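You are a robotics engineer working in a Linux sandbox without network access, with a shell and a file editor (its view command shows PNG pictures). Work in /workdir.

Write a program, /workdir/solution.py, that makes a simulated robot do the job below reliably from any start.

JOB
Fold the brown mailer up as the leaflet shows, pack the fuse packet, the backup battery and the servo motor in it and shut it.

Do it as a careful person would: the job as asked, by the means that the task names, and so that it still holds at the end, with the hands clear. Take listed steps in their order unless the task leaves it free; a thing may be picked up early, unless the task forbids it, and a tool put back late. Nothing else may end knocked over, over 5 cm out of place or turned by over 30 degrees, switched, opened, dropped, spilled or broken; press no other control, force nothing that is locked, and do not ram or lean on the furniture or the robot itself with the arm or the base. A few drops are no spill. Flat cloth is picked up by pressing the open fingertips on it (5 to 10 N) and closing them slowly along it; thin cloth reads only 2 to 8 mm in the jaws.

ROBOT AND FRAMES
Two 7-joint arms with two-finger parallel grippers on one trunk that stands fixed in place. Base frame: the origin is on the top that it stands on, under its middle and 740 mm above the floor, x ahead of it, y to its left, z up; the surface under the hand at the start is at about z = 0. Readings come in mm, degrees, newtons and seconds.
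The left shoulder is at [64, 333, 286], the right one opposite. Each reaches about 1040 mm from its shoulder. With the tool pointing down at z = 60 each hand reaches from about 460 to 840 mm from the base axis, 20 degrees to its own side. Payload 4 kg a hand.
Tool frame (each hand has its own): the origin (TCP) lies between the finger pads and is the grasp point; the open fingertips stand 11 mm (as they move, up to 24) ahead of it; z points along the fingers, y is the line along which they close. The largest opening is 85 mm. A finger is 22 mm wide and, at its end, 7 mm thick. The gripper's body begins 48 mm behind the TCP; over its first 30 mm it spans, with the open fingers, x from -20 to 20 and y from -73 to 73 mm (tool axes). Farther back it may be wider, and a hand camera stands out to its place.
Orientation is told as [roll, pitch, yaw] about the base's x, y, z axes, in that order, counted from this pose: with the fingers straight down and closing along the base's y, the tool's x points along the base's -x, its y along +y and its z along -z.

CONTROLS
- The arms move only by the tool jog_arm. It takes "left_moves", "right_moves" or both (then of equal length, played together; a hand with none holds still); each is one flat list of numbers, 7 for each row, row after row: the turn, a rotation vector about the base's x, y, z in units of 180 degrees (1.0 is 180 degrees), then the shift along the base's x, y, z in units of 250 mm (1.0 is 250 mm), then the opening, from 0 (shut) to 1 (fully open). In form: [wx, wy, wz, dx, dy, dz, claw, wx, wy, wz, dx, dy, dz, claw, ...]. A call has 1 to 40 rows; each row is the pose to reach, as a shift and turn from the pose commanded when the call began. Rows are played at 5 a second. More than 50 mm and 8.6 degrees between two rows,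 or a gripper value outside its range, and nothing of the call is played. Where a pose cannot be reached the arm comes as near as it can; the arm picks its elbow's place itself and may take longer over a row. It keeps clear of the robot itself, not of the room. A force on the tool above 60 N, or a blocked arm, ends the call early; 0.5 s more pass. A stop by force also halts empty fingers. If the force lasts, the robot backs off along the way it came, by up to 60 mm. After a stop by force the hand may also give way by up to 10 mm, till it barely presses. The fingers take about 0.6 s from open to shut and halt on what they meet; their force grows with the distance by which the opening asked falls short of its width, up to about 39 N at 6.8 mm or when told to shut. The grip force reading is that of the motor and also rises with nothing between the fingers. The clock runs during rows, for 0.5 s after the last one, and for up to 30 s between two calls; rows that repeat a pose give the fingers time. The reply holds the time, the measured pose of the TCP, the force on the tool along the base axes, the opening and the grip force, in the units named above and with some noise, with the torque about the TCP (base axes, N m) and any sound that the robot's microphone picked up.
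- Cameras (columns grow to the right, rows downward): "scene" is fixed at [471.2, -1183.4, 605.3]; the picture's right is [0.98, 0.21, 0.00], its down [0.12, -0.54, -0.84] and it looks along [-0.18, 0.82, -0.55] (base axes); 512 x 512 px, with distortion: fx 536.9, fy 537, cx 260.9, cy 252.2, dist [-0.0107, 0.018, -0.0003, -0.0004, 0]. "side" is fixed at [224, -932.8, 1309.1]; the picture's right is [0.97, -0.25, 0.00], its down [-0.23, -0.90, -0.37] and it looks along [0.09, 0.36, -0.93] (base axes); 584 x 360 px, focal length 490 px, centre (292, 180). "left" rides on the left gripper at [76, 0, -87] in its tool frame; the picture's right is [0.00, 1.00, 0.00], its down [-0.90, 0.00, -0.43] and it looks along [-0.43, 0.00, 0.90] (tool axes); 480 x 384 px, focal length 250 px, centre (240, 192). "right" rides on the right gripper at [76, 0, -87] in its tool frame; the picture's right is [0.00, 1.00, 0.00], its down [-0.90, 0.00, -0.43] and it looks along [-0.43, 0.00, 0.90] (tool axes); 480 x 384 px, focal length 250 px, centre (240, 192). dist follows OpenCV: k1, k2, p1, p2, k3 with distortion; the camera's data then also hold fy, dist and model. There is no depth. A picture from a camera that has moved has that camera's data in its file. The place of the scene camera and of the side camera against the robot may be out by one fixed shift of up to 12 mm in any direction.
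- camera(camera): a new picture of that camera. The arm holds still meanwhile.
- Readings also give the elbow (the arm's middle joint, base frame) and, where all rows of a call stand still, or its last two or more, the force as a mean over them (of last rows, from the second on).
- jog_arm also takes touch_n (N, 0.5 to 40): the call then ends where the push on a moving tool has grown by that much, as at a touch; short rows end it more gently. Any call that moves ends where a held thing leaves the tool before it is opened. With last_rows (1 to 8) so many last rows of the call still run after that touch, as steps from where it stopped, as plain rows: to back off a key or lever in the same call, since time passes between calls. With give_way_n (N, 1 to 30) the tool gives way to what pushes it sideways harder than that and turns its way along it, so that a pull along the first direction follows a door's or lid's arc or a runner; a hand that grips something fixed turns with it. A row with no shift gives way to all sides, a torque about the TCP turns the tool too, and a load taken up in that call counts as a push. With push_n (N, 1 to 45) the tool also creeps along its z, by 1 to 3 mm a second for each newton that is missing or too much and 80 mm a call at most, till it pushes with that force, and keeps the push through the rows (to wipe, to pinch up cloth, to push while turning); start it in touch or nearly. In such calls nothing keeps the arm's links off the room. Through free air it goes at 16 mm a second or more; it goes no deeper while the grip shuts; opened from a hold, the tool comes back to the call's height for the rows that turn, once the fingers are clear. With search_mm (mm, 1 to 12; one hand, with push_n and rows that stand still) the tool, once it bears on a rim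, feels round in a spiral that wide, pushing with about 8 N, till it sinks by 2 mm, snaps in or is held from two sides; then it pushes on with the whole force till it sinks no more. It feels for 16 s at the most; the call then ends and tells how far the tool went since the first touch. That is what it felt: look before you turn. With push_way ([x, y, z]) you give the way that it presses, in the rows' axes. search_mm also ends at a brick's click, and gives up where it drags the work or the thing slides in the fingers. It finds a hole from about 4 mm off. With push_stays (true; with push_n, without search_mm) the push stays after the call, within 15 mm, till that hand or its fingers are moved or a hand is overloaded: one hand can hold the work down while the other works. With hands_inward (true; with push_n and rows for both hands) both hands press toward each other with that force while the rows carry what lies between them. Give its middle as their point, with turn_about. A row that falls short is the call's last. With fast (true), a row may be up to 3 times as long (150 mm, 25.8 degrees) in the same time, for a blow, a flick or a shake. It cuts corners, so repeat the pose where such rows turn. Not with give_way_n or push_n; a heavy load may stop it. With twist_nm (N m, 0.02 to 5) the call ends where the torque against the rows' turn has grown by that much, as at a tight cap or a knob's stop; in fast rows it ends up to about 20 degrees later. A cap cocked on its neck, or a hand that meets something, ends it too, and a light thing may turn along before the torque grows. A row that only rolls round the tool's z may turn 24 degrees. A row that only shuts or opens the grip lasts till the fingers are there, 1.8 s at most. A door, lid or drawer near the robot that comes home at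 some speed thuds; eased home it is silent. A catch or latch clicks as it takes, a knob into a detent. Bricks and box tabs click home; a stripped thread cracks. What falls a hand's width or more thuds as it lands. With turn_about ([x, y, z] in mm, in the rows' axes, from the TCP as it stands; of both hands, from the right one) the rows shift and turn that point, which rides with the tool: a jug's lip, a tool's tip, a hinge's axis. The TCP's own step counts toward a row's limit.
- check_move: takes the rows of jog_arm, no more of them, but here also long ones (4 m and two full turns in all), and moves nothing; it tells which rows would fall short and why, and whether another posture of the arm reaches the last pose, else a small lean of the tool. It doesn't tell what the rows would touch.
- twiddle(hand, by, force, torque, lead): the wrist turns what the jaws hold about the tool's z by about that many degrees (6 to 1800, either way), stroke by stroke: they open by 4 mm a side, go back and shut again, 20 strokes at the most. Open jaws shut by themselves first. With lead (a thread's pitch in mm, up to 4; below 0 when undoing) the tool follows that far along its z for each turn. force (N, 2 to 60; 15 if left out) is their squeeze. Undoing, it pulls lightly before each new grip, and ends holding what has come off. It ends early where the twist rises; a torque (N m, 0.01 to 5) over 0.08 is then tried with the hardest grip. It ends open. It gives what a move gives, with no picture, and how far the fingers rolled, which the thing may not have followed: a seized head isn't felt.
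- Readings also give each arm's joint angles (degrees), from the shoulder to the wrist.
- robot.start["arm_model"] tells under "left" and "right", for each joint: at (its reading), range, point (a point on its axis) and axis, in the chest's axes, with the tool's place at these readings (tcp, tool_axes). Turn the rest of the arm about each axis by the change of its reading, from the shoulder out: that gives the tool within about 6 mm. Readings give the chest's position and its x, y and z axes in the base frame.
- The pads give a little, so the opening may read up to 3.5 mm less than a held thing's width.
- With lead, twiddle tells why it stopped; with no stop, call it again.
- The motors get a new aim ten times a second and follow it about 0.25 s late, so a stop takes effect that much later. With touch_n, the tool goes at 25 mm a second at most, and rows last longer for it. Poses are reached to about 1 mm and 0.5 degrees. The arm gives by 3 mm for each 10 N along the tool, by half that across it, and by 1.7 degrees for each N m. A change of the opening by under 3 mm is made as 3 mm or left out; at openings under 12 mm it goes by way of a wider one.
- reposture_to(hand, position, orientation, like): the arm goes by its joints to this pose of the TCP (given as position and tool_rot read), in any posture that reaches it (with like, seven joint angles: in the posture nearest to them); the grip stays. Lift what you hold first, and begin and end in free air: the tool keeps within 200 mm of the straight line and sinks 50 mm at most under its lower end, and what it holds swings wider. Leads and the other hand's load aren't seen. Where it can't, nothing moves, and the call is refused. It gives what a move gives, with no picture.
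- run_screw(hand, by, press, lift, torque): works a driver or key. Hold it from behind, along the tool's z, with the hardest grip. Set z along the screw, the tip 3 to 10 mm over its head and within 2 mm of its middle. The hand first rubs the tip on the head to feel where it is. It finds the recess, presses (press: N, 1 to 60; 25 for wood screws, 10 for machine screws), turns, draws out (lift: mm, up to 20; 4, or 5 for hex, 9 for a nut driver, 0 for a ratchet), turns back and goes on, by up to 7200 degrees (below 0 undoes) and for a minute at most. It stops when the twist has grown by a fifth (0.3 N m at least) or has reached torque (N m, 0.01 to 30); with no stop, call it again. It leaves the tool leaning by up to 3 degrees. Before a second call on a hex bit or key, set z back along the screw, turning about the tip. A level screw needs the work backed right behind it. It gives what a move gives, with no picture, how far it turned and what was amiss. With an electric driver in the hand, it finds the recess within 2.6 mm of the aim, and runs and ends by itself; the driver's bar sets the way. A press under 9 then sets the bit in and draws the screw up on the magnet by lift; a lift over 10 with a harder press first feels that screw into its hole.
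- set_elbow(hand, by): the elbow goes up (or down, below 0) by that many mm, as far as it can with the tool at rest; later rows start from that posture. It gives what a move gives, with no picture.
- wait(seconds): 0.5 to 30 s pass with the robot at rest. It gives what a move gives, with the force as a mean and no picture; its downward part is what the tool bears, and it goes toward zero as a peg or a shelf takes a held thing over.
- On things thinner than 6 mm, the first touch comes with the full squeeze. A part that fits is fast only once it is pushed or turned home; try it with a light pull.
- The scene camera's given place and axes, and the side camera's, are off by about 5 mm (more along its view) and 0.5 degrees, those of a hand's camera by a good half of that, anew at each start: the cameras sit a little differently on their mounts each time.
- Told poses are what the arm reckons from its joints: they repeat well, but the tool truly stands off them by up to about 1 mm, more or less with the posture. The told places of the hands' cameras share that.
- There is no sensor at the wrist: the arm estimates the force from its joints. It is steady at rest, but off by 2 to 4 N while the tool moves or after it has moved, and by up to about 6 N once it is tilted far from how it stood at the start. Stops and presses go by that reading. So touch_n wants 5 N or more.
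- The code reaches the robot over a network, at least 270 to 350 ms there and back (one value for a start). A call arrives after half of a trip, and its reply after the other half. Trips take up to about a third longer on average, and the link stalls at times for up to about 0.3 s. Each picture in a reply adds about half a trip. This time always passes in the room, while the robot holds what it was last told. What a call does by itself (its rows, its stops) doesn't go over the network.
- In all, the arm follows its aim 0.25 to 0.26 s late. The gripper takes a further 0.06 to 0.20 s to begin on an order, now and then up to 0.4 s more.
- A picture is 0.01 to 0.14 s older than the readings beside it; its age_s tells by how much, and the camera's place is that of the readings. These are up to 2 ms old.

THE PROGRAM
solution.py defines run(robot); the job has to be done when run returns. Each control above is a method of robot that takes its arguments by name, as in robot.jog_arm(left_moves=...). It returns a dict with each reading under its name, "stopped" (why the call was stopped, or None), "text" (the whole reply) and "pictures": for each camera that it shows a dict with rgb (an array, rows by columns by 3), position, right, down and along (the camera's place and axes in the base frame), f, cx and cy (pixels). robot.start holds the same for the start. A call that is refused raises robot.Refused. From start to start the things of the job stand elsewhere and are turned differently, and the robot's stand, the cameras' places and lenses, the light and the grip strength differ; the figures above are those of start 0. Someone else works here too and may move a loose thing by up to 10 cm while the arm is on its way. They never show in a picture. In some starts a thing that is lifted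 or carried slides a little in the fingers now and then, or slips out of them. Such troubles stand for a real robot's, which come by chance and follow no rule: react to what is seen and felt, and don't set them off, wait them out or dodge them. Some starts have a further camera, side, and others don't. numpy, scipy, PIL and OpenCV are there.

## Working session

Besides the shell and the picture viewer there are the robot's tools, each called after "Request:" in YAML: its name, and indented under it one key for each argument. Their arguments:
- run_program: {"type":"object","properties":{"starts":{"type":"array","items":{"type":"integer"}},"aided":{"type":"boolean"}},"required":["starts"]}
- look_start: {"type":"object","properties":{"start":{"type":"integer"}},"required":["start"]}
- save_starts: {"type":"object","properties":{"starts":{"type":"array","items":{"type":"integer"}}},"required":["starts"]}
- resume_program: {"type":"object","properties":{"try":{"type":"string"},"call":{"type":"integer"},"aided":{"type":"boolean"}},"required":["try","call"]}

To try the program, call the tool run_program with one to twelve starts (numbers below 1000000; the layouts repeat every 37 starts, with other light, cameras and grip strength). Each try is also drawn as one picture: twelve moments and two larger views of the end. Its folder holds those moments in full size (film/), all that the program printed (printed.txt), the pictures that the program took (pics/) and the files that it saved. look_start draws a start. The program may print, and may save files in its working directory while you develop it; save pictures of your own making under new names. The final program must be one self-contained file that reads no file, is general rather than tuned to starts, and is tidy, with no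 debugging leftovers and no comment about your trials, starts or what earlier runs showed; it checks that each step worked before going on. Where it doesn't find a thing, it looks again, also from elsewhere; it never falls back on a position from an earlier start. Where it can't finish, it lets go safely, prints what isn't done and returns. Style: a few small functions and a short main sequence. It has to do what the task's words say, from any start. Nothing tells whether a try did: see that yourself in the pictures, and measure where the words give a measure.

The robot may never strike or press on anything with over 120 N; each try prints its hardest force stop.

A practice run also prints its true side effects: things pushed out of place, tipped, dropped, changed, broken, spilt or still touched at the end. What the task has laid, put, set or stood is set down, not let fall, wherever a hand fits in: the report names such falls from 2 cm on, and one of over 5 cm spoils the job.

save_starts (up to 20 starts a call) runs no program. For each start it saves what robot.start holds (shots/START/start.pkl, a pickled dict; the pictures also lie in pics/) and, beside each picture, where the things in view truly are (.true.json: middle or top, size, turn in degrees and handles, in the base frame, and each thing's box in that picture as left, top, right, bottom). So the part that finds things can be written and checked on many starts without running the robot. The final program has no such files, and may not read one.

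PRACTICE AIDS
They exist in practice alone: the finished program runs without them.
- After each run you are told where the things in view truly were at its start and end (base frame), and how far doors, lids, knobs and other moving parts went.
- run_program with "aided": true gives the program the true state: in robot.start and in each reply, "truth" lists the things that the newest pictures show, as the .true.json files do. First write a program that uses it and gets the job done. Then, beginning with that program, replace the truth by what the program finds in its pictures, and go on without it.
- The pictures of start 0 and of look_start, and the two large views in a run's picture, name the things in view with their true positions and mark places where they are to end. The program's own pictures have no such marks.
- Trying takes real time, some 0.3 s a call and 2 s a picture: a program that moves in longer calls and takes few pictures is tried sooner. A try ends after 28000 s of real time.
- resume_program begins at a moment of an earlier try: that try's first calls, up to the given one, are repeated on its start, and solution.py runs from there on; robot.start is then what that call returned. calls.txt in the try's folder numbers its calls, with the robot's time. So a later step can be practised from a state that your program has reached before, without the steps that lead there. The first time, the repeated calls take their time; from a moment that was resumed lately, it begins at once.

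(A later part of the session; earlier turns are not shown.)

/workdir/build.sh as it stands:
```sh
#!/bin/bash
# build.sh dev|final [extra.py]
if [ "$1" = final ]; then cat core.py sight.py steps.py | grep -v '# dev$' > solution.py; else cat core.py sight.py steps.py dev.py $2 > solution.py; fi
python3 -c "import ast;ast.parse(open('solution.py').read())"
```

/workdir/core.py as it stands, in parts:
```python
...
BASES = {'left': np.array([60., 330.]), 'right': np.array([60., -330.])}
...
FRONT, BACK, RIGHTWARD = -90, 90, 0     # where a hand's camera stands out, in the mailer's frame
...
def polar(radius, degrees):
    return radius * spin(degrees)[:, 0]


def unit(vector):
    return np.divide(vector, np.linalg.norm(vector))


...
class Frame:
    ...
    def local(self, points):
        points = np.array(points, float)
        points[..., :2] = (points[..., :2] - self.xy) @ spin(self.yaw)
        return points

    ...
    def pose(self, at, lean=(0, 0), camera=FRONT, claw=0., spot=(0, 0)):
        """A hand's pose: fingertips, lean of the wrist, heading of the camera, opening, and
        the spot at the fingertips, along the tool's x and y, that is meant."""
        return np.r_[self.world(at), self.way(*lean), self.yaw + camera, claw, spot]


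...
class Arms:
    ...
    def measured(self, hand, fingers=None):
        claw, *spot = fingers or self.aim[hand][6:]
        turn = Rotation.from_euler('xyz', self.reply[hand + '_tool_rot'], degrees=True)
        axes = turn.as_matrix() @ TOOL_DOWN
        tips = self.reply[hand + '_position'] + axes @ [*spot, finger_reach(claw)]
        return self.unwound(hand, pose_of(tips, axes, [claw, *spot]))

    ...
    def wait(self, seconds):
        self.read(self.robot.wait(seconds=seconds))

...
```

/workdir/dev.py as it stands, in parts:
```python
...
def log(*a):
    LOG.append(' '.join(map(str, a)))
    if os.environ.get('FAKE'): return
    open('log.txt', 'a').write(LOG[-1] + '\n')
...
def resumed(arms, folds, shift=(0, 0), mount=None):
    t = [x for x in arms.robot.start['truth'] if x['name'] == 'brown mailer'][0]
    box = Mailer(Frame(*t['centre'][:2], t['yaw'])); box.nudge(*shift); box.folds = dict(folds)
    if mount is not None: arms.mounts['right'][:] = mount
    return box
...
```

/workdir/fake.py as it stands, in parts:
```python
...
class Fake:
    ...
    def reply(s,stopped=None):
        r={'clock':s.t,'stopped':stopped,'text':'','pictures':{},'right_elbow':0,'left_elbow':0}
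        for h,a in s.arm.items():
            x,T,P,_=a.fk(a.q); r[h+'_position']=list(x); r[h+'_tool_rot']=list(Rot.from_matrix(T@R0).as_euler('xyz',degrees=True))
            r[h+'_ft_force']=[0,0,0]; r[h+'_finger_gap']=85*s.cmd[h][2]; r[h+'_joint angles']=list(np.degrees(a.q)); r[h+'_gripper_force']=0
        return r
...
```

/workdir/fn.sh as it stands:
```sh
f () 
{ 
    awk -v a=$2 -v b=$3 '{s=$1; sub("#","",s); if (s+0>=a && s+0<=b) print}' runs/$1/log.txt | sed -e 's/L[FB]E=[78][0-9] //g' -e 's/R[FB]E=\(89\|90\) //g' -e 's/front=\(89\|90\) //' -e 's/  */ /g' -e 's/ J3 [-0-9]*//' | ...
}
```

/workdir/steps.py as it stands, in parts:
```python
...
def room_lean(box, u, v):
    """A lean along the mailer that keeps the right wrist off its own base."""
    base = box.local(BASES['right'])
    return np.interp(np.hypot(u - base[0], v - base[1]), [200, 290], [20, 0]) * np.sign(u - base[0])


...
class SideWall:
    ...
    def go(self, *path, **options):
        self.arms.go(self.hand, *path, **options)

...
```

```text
truly, parts that move: brown mailer tuck flap turns from 90 (shut) to 0 (open) degrees: -0 at the start, -0 to 115.8 on the way, 88.4 at the end; brown mailer right inner wall turns from 90 (shut) to 0 (open) degrees: 0 at the start, 0 to 125.3 on the way, 92.1 at the end; brown mailer right wall top turns from 90 (shut) to 0 (open) degrees: 0 at the start, -1 to 89.3 on the way, 87.2 at the end; brown mailer right outer wall turns from 90 (shut) to 0 (open) degrees: -0 at the start, -0.1 to 90.5 on the way, 89.6 at the end; brown mailer right back ear turns from 90 (shut) to 0 (open) degrees: 0 at the start, -35.7 to 147.8 on the way, 89.5 at the end; brown mailer lid turns from 90 (shut) to 0 (open) degrees: -0 at the start, -9.7 to 91.2 on the way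, 91.1 at the end; brown mailer right front ear turns from 90 (shut) to 0 (open) degrees: -0 at the start, -14.7 to 151.4 on the way, 89.5 at the end; brown mailer left lid wing turns from 90 (shut) to 0 (open) degrees: 0 at the start, -7.8 to 171.6 on the way, 97.6 at the end

start 97: the program ran to its end; ended at 772 s after 326 calls; force stops 0; side effects: none; picture: runs/093_start97/film.png
truly, at the start (base frame, mm): brown mailer middle [223.0, -398.0, 2.0], turned -44.0 degrees; fuse packet middle [377.0, -707.0, 9.0], turned 135.0 degrees; brown mailer inside top [226.0, -395.0, 3.0], turned -44.0 degrees; backup battery middle [550.0, -538.0, 9.0], turned 103.0 degrees; servo motor middle [444.0, -617.0, 9.0], turned 150.0 degrees; leaflet middle [597.0, -165.0, 133.0], turned -52.0 degrees; brown mailer tuck flap middle [405.0, -212.0, 2.0], turned to -0.0 degrees (shut 90.0, open 0.0); brown mailer lid middle [347.0, -271.0, 2.0], turned to -0.0 degrees (shut 90.0, open 0.0); brown mailer left lid wing middle [268.0, -194.0, 2.0], turned to 0.0 degrees (shut 90.0, open 0.0); brown mailer right inner wall middle [366.0, -537.0, 2.0], turned to 0.0 degrees (shut 90.0, open 0.0); brown mailer right wall top middle [341.0, -513.0, 2.0], turned to 0.0 degrees (shut 90.0, open 0.0); brown mailer right back ear middle [371.0, -419.0, 2.0], turned to 0.0 degrees (shut 90.0, open 0.0); brown mailer right outer wall middle [316.0, -489.0, 2.0], turned to -0.0 degrees (shut 90.0, open 0.0); brown mailer right lid wing middle [426.0, -348.0, 2.0], turned to 0.0 degrees (shut 90.0, open 0.0); model arm hand middle [820.0, -681.0, 270.0], turned to -0.0 degrees (shut -15.0, open 90.0); model arm forearm middle [820.0, -670.0, 213.0], turned to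 -0.0 degrees (shut -15.0, open 95.0)
truly, at the end (base frame, mm): brown mailer middle [408.0, -306.0, 2.0], turned -49.0 degrees; fuse packet middle [372.0, -265.0, 12.0], turned 41.0 degrees; brown mailer inside top [411.0, -303.0, 3.0], turned -49.0 degrees; backup battery middle [445.0, -345.0, 12.0], turned 41.0 degrees; servo motor middle [399.0, -311.0, 12.0], turned 40.0 degrees; pink cloth middle [146.0, -24.0, 17.0], its own corners [[87.0, -79.0, 1.0], [165.0, -61.0, 1.0], [229.0, 74.0, 1.0], [116.0, 59.0, 6.0]], 26% lying open; brown mailer right wall top middle [470.0, -378.0, 65.0], turned to 86.8 degrees (shut 90.0, open 0.0); brown mailer right front ear middle [446.0, -399.0, 32.0], turned to 89.5 degrees (shut 90.0, open 0.0); brown mailer right lid wing middle [465.0, -370.0, 39.0], turned to 91.6 degrees (shut 90.0, open 0.0); brown mailer lid middle [408.0, -306.0, 62.0], turned to 91.2 degrees (shut 90.0, open 0.0); brown mailer right outer wall middle [473.0, -380.0, 33.0], turned to 89.6 degrees (shut 90.0, open 0.0); brown mailer right inner wall middle [468.0, -375.0, 34.0], turned to 92.5 degrees (shut 90.0, open 0.0); brown mailer front wall middle [364.0, -344.0, 33.0], turned to 89.2 degrees (shut 90.0, open 0.0); brown mailer tuck flap middle [367.0, -342.0, 32.0], turned to 88.4 degrees (shut 90.0, open 0.0); brown mailer left wall top middle [345.0, -234.0, 65.0], turned to 85.5 degrees (shut 90.0, open 0.0); brown mailer right back ear middle [494.0, -357.0, 31.0], turned to 89.5 degrees (shut 90.0, open 0.0)
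truly, parts that move: brown mailer tuck flap turns from 90 (shut) to 0 (open) degrees: -0 at the start, -0 to 126.6 on the way, 88.4 at the end; brown mailer lid turns from 90 (shut) to 0 (open) degrees: -0 at the start, -9.7 to 91.2 on the way, 91.2 at the end; brown mailer left lid wing turns from 90 (shut) to 0 (open) degrees: 0 at the start, -17.4 to 172 on the way, 97.6 at the end; brown mailer right inner wall turns from 90 (shut) to 0 (open) degrees: 0 at the start, 0 to 126.1 on the way, 92.5 at the end; brown mailer right wall top turns from 90 (shut) to 0 (open) degrees: 0 at the start, -1.2 to 89.1 on the way, 86.8 at the end; brown mailer right back ear turns from 90 (shut) to 0 (open) degrees: 0 at the start, -34.8 to 148.1 on the way, 89.5 at the end; brown mailer right outer wall turns from 90 (shut) to 0 (open) degrees: -0 at the start, -0 to 90.5 on the way, 89.6 at the end; brown mailer right lid wing turns from 90 (shut) to 0 (open) degrees: 0 at the start, -1.2 to 168.4 on the way, 91.6 at the end
```

```bash
cd /workdir; cp solution.py old/final1.py; wc -c runs/093_start*/printed.txt; ls runs/093_start85
```

```text
 0 runs/093_start85/printed.txt
 0 runs/093_start86/printed.txt
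 0 runs/093_start87/printed.txt
 0 runs/093_start89/printed.txt
81 runs/093_start90/printed.txt
 0 runs/093_start91/printed.txt
 0 runs/093_start92/printed.txt
 0 runs/093_start93/printed.txt
 0 runs/093_start94/printed.txt
 0 runs/093_start95/printed.txt
 0 runs/093_start96/printed.txt
 0 runs/093_start97/printed.txt
81 total
calls.txt
film
film.png
pics
printed.txt
solution.py
```

View /workdir/runs/093_start90/film.png

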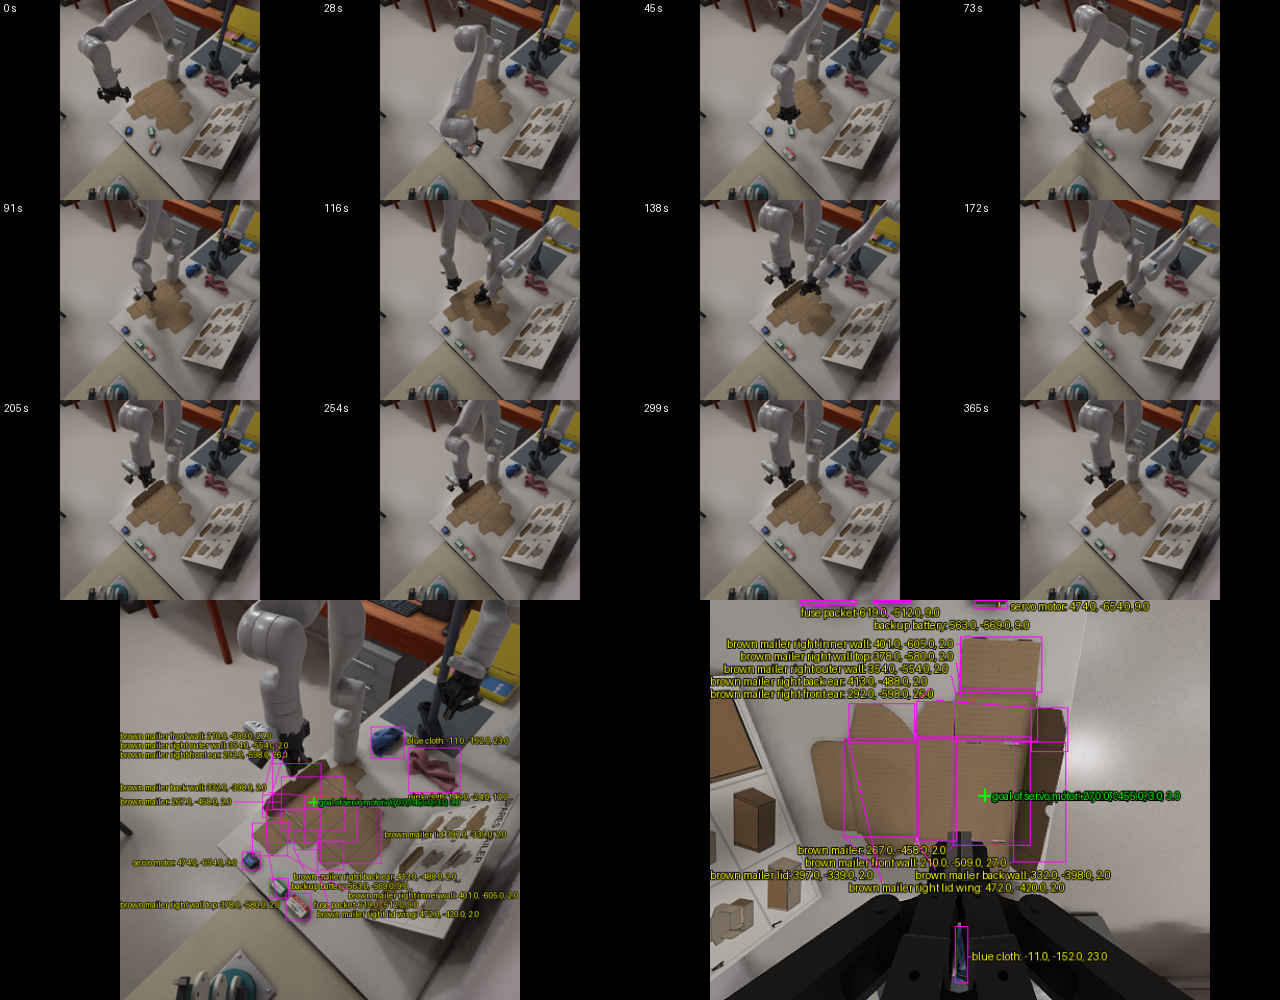

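```bash
cd /workdir; head -c 600 runs/093_start90/calls.txt; grep -n "stop" runs/093_start{85,86,90}/calls.txt | cut -c1-200 | head -20; grep -l "passed its limit" runs/0[5-9]*/log.txt | while read f; do echo $f $(grep -h "passed its limit" $f | cut -c1-60); done
```

```text
1 4.7 s jog_arm
2 6.2 s reposture_to
3 8.0 s reposture_to
4 11.5 s jog_arm
5 11.8 s camera
6 15.5 s jog_arm
7 15.8 s camera
8 19.4 s jog_arm
9 19.8 s camera
10 27.5 s jog_arm
11 27.9 s camera
12 30.2 s jog_arm
13 32.3 s jog_arm
14 33.7 s jog_arm
15 37.8 s jog_arm
16 40.1 s jog_arm
17 41.6 s jog_arm
18 43.3 s jog_arm
19 45.3 s jog_arm
20 45.7 s camera
21 47.8 s jog_arm
22 49.8 s jog_arm
23 51.3 s jog_arm
24 53.6 s jog_arm
25 56.0 s jog_arm
26 57.4 s jog_arm
27 59.1 s jog_arm
28 60.7 s jog_arm
29 61.0 s camera
30 65.4 s jog_arm
31 67.5 s jog_arm
32 68.9 s jog_arm
33 73.3 s jog_arm
34 75.8 s jog_runs/054_start33/log.txt #17 jog_arm ['stopped in row 5 (left hand): the force on #17 t47 TROUBLE what=raising the front wall why=a hand was h
runs/057_start0/log.txt #146 jog_arm ['stopped in row 2 (right hand): the force o #146 t395 TROUBLE what=locking the right wall why=a hand was
runs/072_start37/log.txt #252 jog_arm ['stopped in row 16 (left hand): the force o #252 t611 TROUBLE what=folding the right wing why=a hand was #270 jog_arm ['stopped in row 11 (right hand): the force #270 t651 TROUBLE what=folding the right wing why=a hand was #288 jog_arm ['stopped in row 11 (left hand): the force o #288 t687 TROUBLE what=folding the right wing why=a hand was #306 jog_arm ['stopped in row 11 (left hand): the force o #306 t723 TROUBLE what=folding the right wing why=a hand was
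runs/072_start38/log.txt #253 jog_arm ['stopped in row 16 (left hand): the force o #253 t602 TROUBLE what=folding the right wing why=a hand was #271 jog_arm ['stopped in row 11 (left hand): the force o #271 t643 TROUBLE what=folding the right wing why=a hand was #289 jog_arm ['stopped in row 11 (left hand): the force o #289 t679 TROUBLE what=folding the right wing why=a hand was #307 jog_arm ['stopped in row 11 (right hand): the force #307 t715 TROUBLE what=folding the right wing why=a hand was
runs/072_start39/log.txt #241 jog_arm ['stopped in row 16 (left hand): the force o #241 t578 TROUBLE what=folding the right wing why=a hand was #259 jog_arm ['stopped in row 11 (left hand): the force o #259 t622 TROUBLE what=folding the right wing why=a hand was #277 jog_arm ['stopped in row 11 (right hand): the force #277 t659 TROUBLE what=folding the right wing why=a hand was #295 jog_arm ['stopped in row 11 (right hand): the force #295 t695 TROUBLE what=folding the right wing why=a hand was
runs/072_start40/log.txt #231 jog_arm ['stopped in row 16 (right hand): the force #231 t563 TROUBLE what=folding the right wing why=a hand was #249 jog_arm ['stopped in row 11 (right hand): the force #249 t602 TROUBLE what=folding the right wing why=a hand was #267 jog_arm ['stopped in row 11 (right hand): the force #267 t638 TROUBLE what=folding the right wing why=a hand was #285 jog_arm ['stopped in row 11 (left hand): the force o #285 t675 TROUBLE what=folding the right wing why=a hand was
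runs/072_start41/log.txt #236 jog_arm ['stopped in row 16 (right hand): the force #236 t545 TROUBLE what=folding the right wing why=a hand was #254 jog_arm ['stopped in row 11 (left hand): the force o #254 t585 TROUBLE what=folding the right wing why=a hand was #272 jog_arm ['stopped in row 11 (left hand): the force o #272 t619 TROUBLE what=folding the right wing why=a hand was #290 jog_arm ['stopped in row 11 (right hand): the force #290 t654 TROUBLE what=folding the right wing why=a hand was
runs/072_start42/log.txt #219 jog_arm ['the left forearm leant on something, up to #219 t523 TROUBLE what=folding the right wing why=a hand was #237 jog_arm ['stopped in row 11 (left hand): the force o #237 t573 TROUBLE what=folding the right wing why=a hand was #255 jog_arm ['stopped in row 11 (right hand): the force #255 t608 TROUBLE what=folding the right wing why=a hand was #273 jog_arm ['stopped in row 11 (left hand): the force o #273 t644 TROUBLE what=folding the right wing why=a hand was
runs/074_start50/log.txt #61 jog_arm ['stopped in row 4 (left hand): the force on #61 t124 TROUBLE what=raising the front wall why=a hand was #84 jog_arm ['stopped in row 4 (left hand): the force on #84 t174 TROUBLE what=raising the front wall why=a hand was
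runs/074_start51/log.txt #294 jog_arm ['stopped in row 9 (right hand): the force o #294 t698 TROUBLE what=shutting the lid why=a hand was held
runs/076_start50/log.txt #5 jog_arm ['stopped in row 2 (left hand): the force on t a hand was held up (stopped in row 2 (left hand): the force L [321.8, -422.5, 26.1] [-0.7, -2.0, -1.4] [0.09, 0.21, 0.0]
runs/079_start61/log.txt #47 jog_arm ['right hand out of reach, approached as far #47 t103 TROUBLE what=raising the front wall why=a hand was #71 jog_arm ['right hand out of reach, approached as far #71 t153 TROUBLE what=raising the front wall why=a hand was
runs/080_start70/log.txt #17 jog_arm ['stopped in row 7 (left hand): the force on #17 t45 TROUBLE what=raising the front wall why=a hand was h
runs/091_start75/log.txt #55 jog_arm ['stopped in row 7 (left hand): the force on #55 t117 TROUBLE what=raising the front wall why=a hand was
```

```bash
cd /workdir && sed -n 44,80p runs/093_start90/calls.txt | tr '\n' ';'; echo; grep -E "^(4[6-9]|5[0-9]|6[01]) " runs/074_start50/joints.txt 2>/dev/null | cut -c1-60; . ./fn.sh; f 074_start50 52 62 200; f 080_start70 10 18 200; cat runs/076_start50/log.txt | cut -c1-220 | head -20
```

```text
44 93.0 s jog_arm;45 96.1 s jog_arm;46 97.1 s jog_arm;47 98.9 s jog_arm;48 99.2 s camera;49 103.8 s jog_arm;50 107.9 s jog_arm;51 110.0 s jog_arm;52 112.4 s jog_arm;53 114.9 s jog_arm;54 115.9 s jog_arm;55 119.0 s jog_arm;56 123.8 s jog_arm;57 126.1 s jog_arm;58 127.5 s jog_arm;59 129.2 s jog_arm;60 130.6 s jog_arm;61 132.4 s jog_arm;62 134.2 s jog_arm;63 137.8 s jog_arm;64 140.1 s jog_arm;65 143.3 s jog_arm;66 144.4 s jog_arm;67 145.5 s jog_arm;68 146.5 s jog_arm;69 147.8 s jog_arm;70 149.0 s jog_arm;71 150.1 s reposture_to;72 151.4 s reposture_to;73 153.2 s jog_arm;74 153.6 s camera;75 155.5 s jog_arm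;76 155.9 s camera;77 157.6 s jog_arm;78 157.9 s camera;79 163.0 s jog_arm;80 167.2 s jog_arm;
46 [72, 8, -5, 100, 7, 64, -34] [83, 277, 703] [7, 9, 13, 90
48 [72, 8, -5, 100, 7, 64, -34] [83, 277, 703] [-18, 9, 15, 
50 [72, 8, -5, 100, 7, 64, -34] [83, 277, 703] [-24, 32, 7, 
51 [72, 8, -5, 100, 7, 64, -34] [83, 277, 703] [-24, 33, 6, 
52 [72, 8, -5, 100, 7, 64, -34] [83, 277, 703] [-28, 39, 9, 
53 [72, 8, -5, 100, 7, 64, -34] [83, 277, 703] [-27, 34, 11,
54 [72, 8, -5, 100, 7, 64, -34] [83, 277, 703] [-20, 10, 15,
56 [72, 8, -5, 100, 7, 64, -34] [83, 277, 703] [-36, 24, 26,
57 [70, 62, 1, 67, -12, 17, -76] [189, -17, 486] [-43, 32, 1
58 [70, 63, 1, 67, -12, 16, -76] [191, -20, 479] [-43, 32, 1
59 [70, 63, 1, 69, -12, 12, -75] [190, -21, 479] [-43, 32, 1
60 [70, 63, 1, 69, -12, 12, -76] [190, -21, 479] [-45, 34, 1
61 [71, 62, 2, 69, -12, 12, -76] [187, -21, 480] [-42, 34, 1
#52 t104 dragged err[ 2.4 -6.3 6. ] short=70.39 | 
#55 t107 inspect err[2.4 1.7 0.1] share=0.88 | 
 #61 jog_arm ['stopped in row 4 (left hand): the force on the tool passed its limit at 60 N (the readings are from after the stop); the commanded pose is now the measured one']
#61 t124 TROUBLE what=raising the front wall why=a hand was held up (stopped in row 4 (left hand): the force on the tool passed its limit at 60 N (the readings are from after the stop); the commanded 
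#11 t27 inspect err[ 1.3 -0.6 0.3] share=0.81 | 
 #17 jog_arm ['stopped in row 7 (left hand): the force on the tool passed its limit at 60 N (the readings are from after the stop); the commanded pose is now the measured one']
#17 t45 TROUBLE what=raising the front wall why=a hand was held up (stopped in row 7 (left hand): the force on the tool passed its limit at 60 N (the readings are from after the stop); the commanded p
L [320.0, -421.8, 23.4] [2.2, 9.9, 26.3] [0.15, 0.26, -0.11] [189.9, -21.0, 479.0] R [231.7, -583.5, 24.0] [-0.5, 2.1, 0.5] [222.1, -499.0, 635.0] stopped in row 5 (right hand): the force on the tool changed by as much a
L [320.0, -421.9, 23.4] [2.4, 9.7, 26.4] [0.16, 0.28, -0.11] [189.9, -21.0, 479.0] R [231.8, -583.6, 24.2] [-0.4, 2.2, 0.5] [222.1, -499.0, 635.0] None
L [320.5, -421.9, 23.4] [2.4, 9.5, 26.1] [-0.02, 0.35, -0.03] [189.1, -21.0, 478.9] R [237.9, -580.2, 23.9] [-12.3, -9.1, 1.8] [230.9, -489.9, 635.1] None
L [320.9, -421.5, 23.5] [2.4, 11.1, 27.2] [0.0, 0.26, -0.13] [189.1, -21.0, 478.9] R [240.6, -579.8, 23.8] [-10.9, -9.8, 0.6] [231.9, -489.0, 635.2] None
L [321.3, -421.5, 23.5] [2.4, 10.8, 27.3] [-0.05, 0.27, -0.07] [189.0, -21.0, 477.9] R [242.3, -579.4, 23.7] [-10.7, -12.2, 0.0] [234.1, -487.1, 635.1] None
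   #5 jog_arm ['stopped in row 2 (left hand): the force on the tool passed its limit at 60 N (the readings are from after the stop); the commanded pose is now the measured one']
a hand was held up (stopped in row 2 (left hand): the force on the tool passed its limit at 60 N (the readings are from after the stop); the commanded pose is now the measured one)
L [321.8, -422.5, 26.1] [-0.7, -2.0, -1.4] [0.09, 0.21, 0.0] [189.1, -20.0, 480.1] R [244.4, -579.0, 23.9] [-0.5, 1.9, 0.2] [235.1, -485.0, 636.0] stopped in row 2 (left hand): the force on the tool passed its limit at 6
```

```bash
cd /workdir && cat > x2.py <<'EOF'

def show(arms, tag):
    r = arms.reply
    T = {x['name']: x for x in arms.robot.truth or []}
    log(tag, r['clock'], 'L', r['left_position'], r['left_ft_force'], r['left_wrist_torque'], r['left_joint angles'], r['left_finger_gap'], 'R', r['right_ft_force'], T.get('brown mailer front wall', {}).get('now'))
def do_job(arms):
    box = resumed(arms, {})
    arms.aim['right'] = arms.measured('right', [0, -11, 0])
    left, right = unit(box.local(BASES['left'])), box.local(BASES['right'])
    u = box.local(arms.aim['right'][:2])[0]
    log(u, left, box.local(arms.measured('left')[:3]))
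    def at(out, z, lean=0):
        return box.pose((u, -57.5 - out, z), (room_lean(box, u, -126), -lean), FRONT, spot=(-11, 0))
    def arc(fold):
        return at(*polar(48, fold) + [1.5, 2], np.interp(fold, [60, 90], [0, 15]))
    show(arms, 'start')
    try:
        for i in range(8):
            arms.wait(2); show(arms, 'wait')
        for a in (*range(80, 141, 10), 143):
            arms.go('right', arc(a), step=12); show(arms, a)
        for i in range(5):
            arms.wait(2); show(arms, 'wait')
    except Unfinished as e:
        show(arms, 'stop'); log(arms.reply['text'])
    raise SystemExit
EOF
./build.sh dev x2.py
```

```text
(no output)
```

Request:
resume_program:
  try: "runs/093_start90"
  call: 56
  aided: true

```text
start 90: the program ran to its end; ended at 170 s after 21 calls; force stops 0; side effects: spares mailer is still touched; spares mailer front is still touched; picture: runs/094_start90/film.png
truly, at the start (base frame, mm): brown mailer middle [234.0, -447.0, 2.0], turned -56.0 degrees; fuse packet middle [592.0, -478.0, 9.0], turned 146.0 degrees; brown mailer inside top [237.0, -445.0, 3.0], turned -56.0 degrees; backup battery middle [493.0, -497.0, 9.0], turned -173.0 degrees; servo motor middle [479.0, -639.0, 9.0], turned 164.0 degrees; brown mailer right inner wall middle [346.0, -612.0, 2.0], turned to 0.0 degrees (shut 90.0, open 0.0); brown mailer right wall top middle [327.0, -584.0, 2.0], turned to 0.0 degrees (shut 90.0, open 0.0); leaflet middle [563.0, -122.0, 133.0], turned -41.0 degrees; brown mailer right outer wall middle [307.0, -555.0, 2.0], turned to -0.0 degrees (shut 90.0, open 0.0); brown mailer right back ear middle [374.0, -498.0, 2.0], turned to 0.0 degrees (shut 90.0, open 0.0); brown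 mailer right front ear middle [229.0, -596.0, 2.0], turned to -0.0 degrees (shut 90.0, open 0.0); brown mailer right lid wing middle [442.0, -439.0, 2.0], turned to 0.0 degrees (shut 90.0, open 0.0); pink cloth middle [146.0, -24.0, 17.0], its own corners [[87.0, -79.0, 1.0], [165.0, -61.0, 1.0], [229.0, 74.0, 1.0], [116.0, 59.0, 6.0]], 26% lying open; brown mailer left lid wing middle [319.0, -257.0, 2.0], turned to 0.0 degrees (shut 90.0, open 0.0); brown mailer back wall middle [308.0, -397.0, 2.0], turned to -0.0 degrees (shut 90.0, open 0.0); brown mailer front wall middle [161.0, -497.0, 2.0], turned to 0.0 degrees (shut 90.0, open 0.0)
truly, at the end (base frame, mm): brown mailer middle [251.0, -471.0, 2.0], turned -53.0 degrees; fuse packet middle [619.0, -512.0, 9.0], turned 45.0 degrees; brown mailer inside top [254.0, -468.0, 3.0], turned -53.0 degrees; backup battery middle [563.0, -569.0, 9.0], turned -135.0 degrees; servo motor middle [474.0, -654.0, 9.0], turned 45.0 degrees; brown mailer back wall middle [322.0, -416.0, 2.0], turned to 0.0 degrees (shut 90.0, open 0.0); brown mailer right front ear middle [293.0, -588.0, 27.0], turned to -20.5 degrees (shut 90.0, open 0.0); brown mailer front wall middle [226.0, -490.0, 20.0], turned to 143.8 degrees (shut 90.0, open 0.0); brown mailer right outer wall middle [330.0, -574.0, 2.0], turned to 0.1 degrees (shut 90.0, open 0.0); brown mailer right wall top middle [351.0, -601.0, 2.0], turned to -0.0 degrees (shut 90.0, open 0.0); brown mailer right back ear middle [394.0, -513.0, 2.0], turned to 0.2 degrees (shut 90.0, open 0.0); brown mailer lid middle [391.0, -363.0, 2.0], turned to -0.0 degrees (shut 90.0, open 0.0); brown mailer left back ear middle [247.0, -322.0, 2.0], turned to 0.0 degrees (shut 90.0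, open 0.0); brown mailer left outer wall middle [172.0, -367.0, 2.0], turned to 0.1 degrees (shut 90.0, open 0.0); brown mailer right inner wall middle [372.0, -629.0, 2.0], turned to -0.0 degrees (shut 90.0, open 0.0); brown mailer left front ear middle [148.0, -400.0, 27.0], turned to -20.5 degrees (shut 90.0, open 0.0)
truly, parts that move: brown mailer right inner wall turns from 90 (shut) to 0 (open) degrees: 0 at the start, 0 to 0 on the way, -0 at the end; brown mailer right wall top turns from 90 (shut) to 0 (open) degrees: 0 at the start, 0 to 0 on the way, -0 at the end; brown mailer right outer wall turns from 90 (shut) to 0 (open) degrees: -0 at the start, -0 to 0.2 on the way, 0.1 at the end; brown mailer right back ear turns from 90 (shut) to 0 (open) degrees: 0 at the start, 0 to 0.2 on the way, 0.2 at the end; brown mailer right front ear turns from 90 (shut) to 0 (open) degrees: -0 at the start, -20.5 to -0 on the way, -20.5 at the end; brown mailer right lid wing turns from 90 (shut) to 0 (open) degrees: 0 at the start, 0 to 0.1 on the way, 0 at the end; brown mailer left lid wing turns from 90 (shut) to 0 (open) degrees: 0 at the start, 0 to 0 on the way, 0 at the end; brown mailer back wall turns from 90 (shut) to 0 (open) degrees: -0 at the start, -0 to -0 on the way, 0 at the end
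```

```bash
cd /workdir && cut -c1-260 runs/094_start90/log.txt
```

```text
65.87635811832591 [-0.9  0.4] [26.6 32.2  4.4]
start 123.8 L [289.2, -457.9, 23.6] [6.6, 10.5, 26.6] [-0.07, 0.17, -0.31] [74.5, 65.6, 3.1, 61.2, -13.2, 16.8, -76.1] 0.0 R [-4.7, -7.1, 7.0] 63.8
wait 126.7 L [289.2, -457.9, 23.6] [6.7, 10.5, 26.6] [-0.07, 0.18, -0.32] [74.4, 65.6, 3.1, 61.2, -13.2, 16.8, -76.1] 0.0 R [-4.4, -6.7, 7.2] 64.1
wait 129.5 L [289.2, -458.0, 23.6] [6.6, 10.4, 26.5] [-0.08, 0.17, -0.31] [74.4, 65.6, 3.1, 61.2, -13.2, 16.8, -76.1] 0.0 R [-4.3, -6.8, 7.3] 64.2
wait 132.3 L [289.2, -458.1, 23.6] [6.7, 10.2, 26.5] [-0.09, 0.17, -0.31] [74.4, 65.6, 3.1, 61.2, -13.2, 16.8, -76.1] 0.0 R [-4.4, -6.7, 7.4] 64.2
wait 135.2 L [289.2, -458.1, 23.6] [6.7, 10.2, 26.5] [-0.08, 0.17, -0.33] [74.4, 65.6, 3.1, 61.2, -13.2, 16.8, -76.1] 0.0 R [-4.3, -6.6, 7.3] 64.2
wait 138.0 L [289.1, -458.2, 23.6] [6.7, 10.0, 26.4] [-0.09, 0.18, -0.32] [74.4, 65.6, 3.1, 61.2, -13.2, 16.7, -76.1] 0.0 R [-4.3, -6.7, 7.4] 64.2
wait 140.8 L [289.1, -458.2, 23.6] [6.7, 9.9, 26.4] [-0.1, 0.19, -0.33] [74.4, 65.6, 3.1, 61.2, -13.2, 16.7, -76.1] 0.0 R [-4.3, -6.7, 7.4] 64.2
wait 143.7 L [289.1, -458.3, 23.6] [6.7, 9.8, 26.3] [-0.1, 0.18, -0.33] [74.4, 65.6, 3.1, 61.2, -13.2, 16.7, -76.1] 0.0 R [-4.3, -6.8, 7.3] 64.2
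wait 146.5 L [289.1, -458.3, 23.6] [6.7, 9.6, 26.3] [-0.08, 0.18, -0.33] [74.4, 65.6, 3.0, 61.2, -13.2, 16.7, -76.1] 0.0 R [-4.3, -6.7, 7.4] 64.2
80 147.8 L [289.1, -458.3, 23.6] [6.9, 9.3, 25.9] [-0.1, 0.18, -0.33] [74.4, 65.7, 3.0, 61.2, -13.2, 16.7, -76.1] 0.0 R [-13.1, -3.1, 40.8] 77.4
90 148.8 L [289.1, -458.4, 23.6] [6.7, 9.4, 26.0] [-0.09, 0.18, -0.32] [74.4, 65.7, 3.0, 61.2, -13.2, 16.7, -76.1] 0.0 R [-4.8, -1.0, 44.2] 89.3
100 149.8 L [289.0, -458.4, 23.6] [6.8, 9.3, 25.8] [-0.11, 0.18, -0.32] [74.5, 65.7, 3.1, 61.1, -13.2, 16.7, -76.1] 0.0 R [2.7, 2.4, 43.4] 100.2
110 150.9 L [288.7, -458.6, 23.7] [6.8, 9.2, 26.2] [-0.1, 0.19, -0.33] [74.4, 65.6, 3.1, 61.2, -13.2, 16.7, -76.1] 0.0 R [-3.5, 0.0, 5.4] 113.4
120 151.9 L [288.7, -458.6, 23.7] [6.7, 9.3, 26.2] [-0.11, 0.19, -0.31] [74.4, 65.6, 3.0, 61.2, -13.2, 16.7, -76.1] 0.0 R [-3.9, -1.3, 2.2] 123.7
130 153.0 L [288.7, -458.7, 23.7] [6.7, 9.4, 26.3] [-0.11, 0.18, -0.32] [74.4, 65.6, 3.0, 61.1, -13.2, 16.7, -76.1] 0.0 R [-4.1, -2.5, 2.3] 133.3
140 154.0 L [288.7, -458.7, 23.7] [6.8, 9.1, 26.2] [-0.11, 0.18, -0.33] [74.4, 65.7, 3.0, 61.1, -13.2, 16.7, -76.1] 0.0 R [-8.9, -2.8, 7.7] 139.9
143 155.0 L [288.7, -458.7, 23.7] [6.8, 8.9, 26.0] [-0.11, 0.18, -0.32] [74.5, 65.7, 3.0, 61.1, -13.2, 16.7, -76.1] 0.0 R [-8.9, -2.3, 8.8] 142.6
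wait 157.9 L [288.7, -458.8, 23.7] [6.8, 8.9, 26.0] [-0.11, 0.18, -0.33] [74.5, 65.7, 3.0, 61.1, -13.2, 16.7, -76.1] 0.0 R [-7.9, -2.2, 7.6] 143.3
wait 160.8 L [288.6, -458.9, 23.7] [6.8, 8.8, 26.0] [-0.11, 0.19, -0.32] [74.5, 65.7, 3.0, 61.1, -13.3, 16.7, -76.1] 0.0 R [-7.6, -2.2, 7.2] 143.6
wait 163.6 L [288.6, -459.0, 23.7] [6.8, 8.5, 25.8] [-0.11, 0.17, -0.31] [74.5, 65.7, 3.0, 61.1, -13.3, 16.7, -76.1] 0.0 R [-7.4, -2.3, 7.1] 143.7
wait 166.5 L [288.6, -459.0, 23.7] [6.9, 8.4, 25.8] [-0.11, 0.18, -0.31] [74.5, 65.7, 3.0, 61.1, -13.3, 16.7, -76.1] 0.0 R [-7.3, -2.3, 7.0] 143.8
wait 169.3 L [288.6, -459.1, 23.7] [6.8, 8.3, 25.8] [-0.13, 0.17, -0.31] [74.5, 65.7, 3.0, 61.1, -13.3, 16.6, -76.1] 0.0 R [-7.1, -2.3, 6.8] 143.8
```

```bash
cd /workdir && ls && grep -n "def raise_front" -A75 steps.py && grep -n "def drag_clear" -A60 steps.py
```

```text
allfake.out
allfake.py
build.sh
cal.py
cal2.py
cal3.py
cal4.py
cal5.py
core.py
crop.py
dev.py
e1.py
e2.py
e3.py
e4.py
e5.py
e6.py
ed.py
fake.py
fing.py
fn.sh
geo.py
lay.py
lg.sh
lib.py
mont.py
old
ov.py
pics
post.py
res.py
runs
seq.py
seq1.py
seq2.py
seq3.py
shots
sight.py
sm.py
sm.sh
solution.py
start0
steps.py
t1.py
t2.py
t3.py
t4.py
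t5.py
t6.py
t7.py
tab.py
tf2.init
tf2.py
tryfake.py
v
vis.py
vt.py
vt2.py
x1.py
x2.py
x3.py
364:def raise_front(arms, box):
365-    """The left hand holds the base down. The right one lifts the wall by friction on its edge,
366-    gets under it and folds it well past upright, for the card springs back."""
367-    drag_clear(arms, box)
368-    left, right, inward = unit(box.local(BASES['left'])), box.local(BASES['right']), box.way(0, 1)
369-    u = max((-70, -35, 35, 70), key=lambda u: 3 * min(np.hypot(u - right[0], 126 + right[1]), 290) - u * left[0])
370-    hold = box.pose((u + 45 * left[0], 35, 16), 35 * left, np.degrees(np.arctan2(left[1], left[0])) - 90)
371-
372-    def at(out, z, lean=0):
373-        return box.pose((u, -57.5 - out, z), (room_lean(box, u, -126), -lean), FRONT, spot=(-11, 0))
374-
375-    def arc(fold):
376-        return at(*polar(48, fold) + [1.5, 2], np.interp(fold, [60, 90], [0, 15]))
377-
378-    arms.fly('right', at(75, 200), at(75, 60))
379-    arms.travel({'right': [at(75, 60), at(75, 9)], 'left': [shifted(hold, 60 * unit(hold[3:5]), 200), hold]})
380-    arms.pin('left', brace=-7 * inward)
381-    table = arms.level('right')
382-    if box.folds.get('front', 0) < 45:
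383-        push = dict(push_n=17, push_way=[*inward, 0])
384-        arms.go('right', at(58, table), step=3, rest=5, **push)
385-        note(arms, 'edge', box, hand='right')  # dev
386-        if box.local(arms.aim['right'][:2])[1] > -105:
387-            raise Unfinished('the fingers missed the edge')
388-        lift = [polar(62, fold) for fold in range(3, 61, 3)]
389-        arms.go('right', *[shifted(arms.aim['right'], inward * (62 - out), z) for out, z in lift], **push)
390-        note(arms, 'lifted', box, hand='right')  # dev
391-    else:
392-        arms.go('right', at(45, 30), at(25, 45), step=12)
393-    arms.go('right', *map(arc, (*range(80, 141, 10), 143)), step=12)
394-    arms.wait(10)
395-    note(arms, 'over', box)  # dev
396-    arms.fly('right', arc(115), arc(90), at(25, 55, 15), at(25, 95, 5), step=20)
397-    arms.unpin('left', raised(hold, 70), FOR_BACK.pose((-280, 60, 150), (-30, 0), RIGHTWARD))
398-    box.folds.update({'front': 84, 'left front ear': -6, 'right front ear': -6})
399-    inspect(arms, box, over_base, ['front'])
400-    return box.folds['front'] > 68
401-
402-
403-def raise_back(arms, box):
404-    """The left hand holds the left wall down. The right one lifts the far edge of the tuck, swings
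405-    back wall and lid up as one, and then folds the back wall's crease well past upright."""
406-    def pad(out, z, lean):
407-        return box.pose((-40, 57.5 + out, z), (0, lean), RIGHTWARD, .6, (0, -25.5))
408-
409-    def tip(out, z, lean):
410-        return box.pose((-20, 57.5 + out, z), (0, lean), RIGHTWARD, 0, (0, 6))
411-
412-    def edge(fold):
413-        radius, lean = np.interp(fold, [0, 10, 25], [225, 224, 219]), np.interp(fold, [22, 40], [8, 20])
414-        return pad(*polar(radius, fold) + [0, table], lean)
415-
416-    def under(fold):
417-        lean, (out, z) = np.interp(fold, [60, 110], [25, 0]), polar(np.interp(fold, [15, 60], [224, 232]), fold)
418-        return pad(*[out, z] - polar(min(26, (z - table - 3) / np.cos(np.radians(lean))), 90 - lean), lean)
419-
420-    def arc(fold):
421-        return tip(*polar(46, fold) + [1.5, 2], np.interp(fold, [110, 160], [30, 5]))
422-
423-    standing = box.folds.get('back', 0) > 30
424-    bring(arms, box, FOR_BACK, beside_lid if standing else over_base, ['front'])
425-    hold, near = box.pose((-140, -15, 20), (-35, 0), RIGHTWARD), box.pose((-250, 0, 70), (-35, 0), RIGHTWARD)
426-    arms.fly('left', near, raised(hold, 20), hold)
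427-    arms.pin('left', brace=box.way(0, 3))
428-    if standing:
429-        arms.fly('right', raised(beside_lid(box), 120), tip(100, 280, 0))
430-    else:
431-        arms.fly('right', pad(200, 120, 8), pad(240, 30, 8), pad(240, 9, 8))
432-        table = arms.level('right')
433-        arms.go('right', pad(227, table, 8), step=3, rest=5, push_n=8, push_way=[*box.way(0, -1), 0])
434-        note(arms, 'edge', box, hand='right')  # dev
435-        box.nudge(0, np.clip(box.local(arms.aim['right'][:2])[1] - 287, -4, 4))
436-        arms.go('right', *map(edge, (*np.arange(1, 11, 1.5), *range(13, 35, 3))), rest=2)
437-        note(arms, 'c46', box, hand='right')  # dev
438-        arms.fly('right', pad(205, 115, 14), pad(228, 85, 14), pad(236, 50, 20), pad(234, table + 3, 25), step=20)
439-        note(arms, 'rested', box, hand='right')  # dev
351:def drag_clear(arms, box):
352-    """Drags the flat mailer along until its front ear can rise without meeting the right arm's base."""
353-    for _ in range(6):
354-        inspect(arms, box, over_base, ['front'] if box.folds else [])
355-        u, v = box.local(BASES['right'])
356-        beside = max(-119.5 - v, v + 10, 0)
357-        short = np.sqrt(max(70 ** 2 - beside ** 2, 0)) + 148 - abs(u)
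358-        if beside > 70 or short < 6:
359-            return
360-        drag(arms, box, (60, 0), box.way(-np.sign(u) * (short + 3), 0))
361-    raise Unfinished('the mailer could not be drawn clear of the arm')
362-
363-
364-def raise_front(arms, box):
365-    """The left hand holds the base down. The right one lifts the wall by friction on its edge,
366-    gets under it and folds it well past upright, for the card springs back."""
367-    drag_clear(arms, box)
368-    left, right, inward = unit(box.local(BASES['left'])), box.local(BASES['right']), box.way(0, 1)
369-    u = max((-70, -35, 35, 70), key=lambda u: 3 * min(np.hypot(u - right[0], 126 + right[1]), 290) - u * left[0])
370-    hold = box.pose((u + 45 * left[0], 35, 16), 35 * left, np.degrees(np.arctan2(left[1], left[0])) - 90)
371-
372-    def at(out, z, lean=0):
373-        return box.pose((u, -57.5 - out, z), (room_lean(box, u, -126), -lean), FRONT, spot=(-11, 0))
374-
375-    def arc(fold):
376-        return at(*polar(48, fold) + [1.5, 2], np.interp(fold, [60, 90], [0, 15]))
377-
378-    arms.fly('right', at(75, 200), at(75, 60))
379-    arms.travel({'right': [at(75, 60), at(75, 9)], 'left': [shifted(hold, 60 * unit(hold[3:5]), 200), hold]})
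380-    arms.pin('left', brace=-7 * inward)
381-    table = arms.level('right')
382-    if box.folds.get('front', 0) < 45:
383-        push = dict(push_n=17, push_way=[*inward, 0])
384-        arms.go('right', at(58, table), step=3, rest=5, **push)
385-        note(arms, 'edge', box, hand='right')  # dev
386-        if box.local(arms.aim['right'][:2])[1] > -105:
387-            raise Unfinished('the fingers missed the edge')
388-        lift = [polar(62, fold) for fold in range(3, 61, 3)]
389-        arms.go('right', *[shifted(arms.aim['right'], inward * (62 - out), z) for out, z in lift], **push)
390-        note(arms, 'lifted', box, hand='right')  # dev
391-    else:
392-        arms.go('right', at(45, 30), at(25, 45), step=12)
393-    arms.go('right', *map(arc, (*range(80, 141, 10), 143)), step=12)
394-    arms.wait(10)
395-    note(arms, 'over', box)  # dev
396-    arms.fly('right', arc(115), arc(90), at(25, 55, 15), at(25, 95, 5), step=20)
397-    arms.unpin('left', raised(hold, 70), FOR_BACK.pose((-280, 60, 150), (-30, 0), RIGHTWARD))
398-    box.folds.update({'front': 84, 'left front ear': -6, 'right front ear': -6})
399-    inspect(arms, box, over_base, ['front'])
400-    return box.folds['front'] > 68
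401-
402-
403-def raise_back(arms, box):
404-    """The left hand holds the left wall down. The right one lifts the far edge of the tuck, swings
405-    back wall and lid up as one, and then folds the back wall's crease well past upright."""
406-    def pad(out, z, lean):
407-        return box.pose((-40, 57.5 + out, z), (0, lean), RIGHTWARD, .6, (0, -25.5))
408-
409-    def tip(out, z, lean):
410-        return box.pose((-20, 57.5 + out, z), (0, lean), RIGHTWARD, 0, (0, 6))
411-
```

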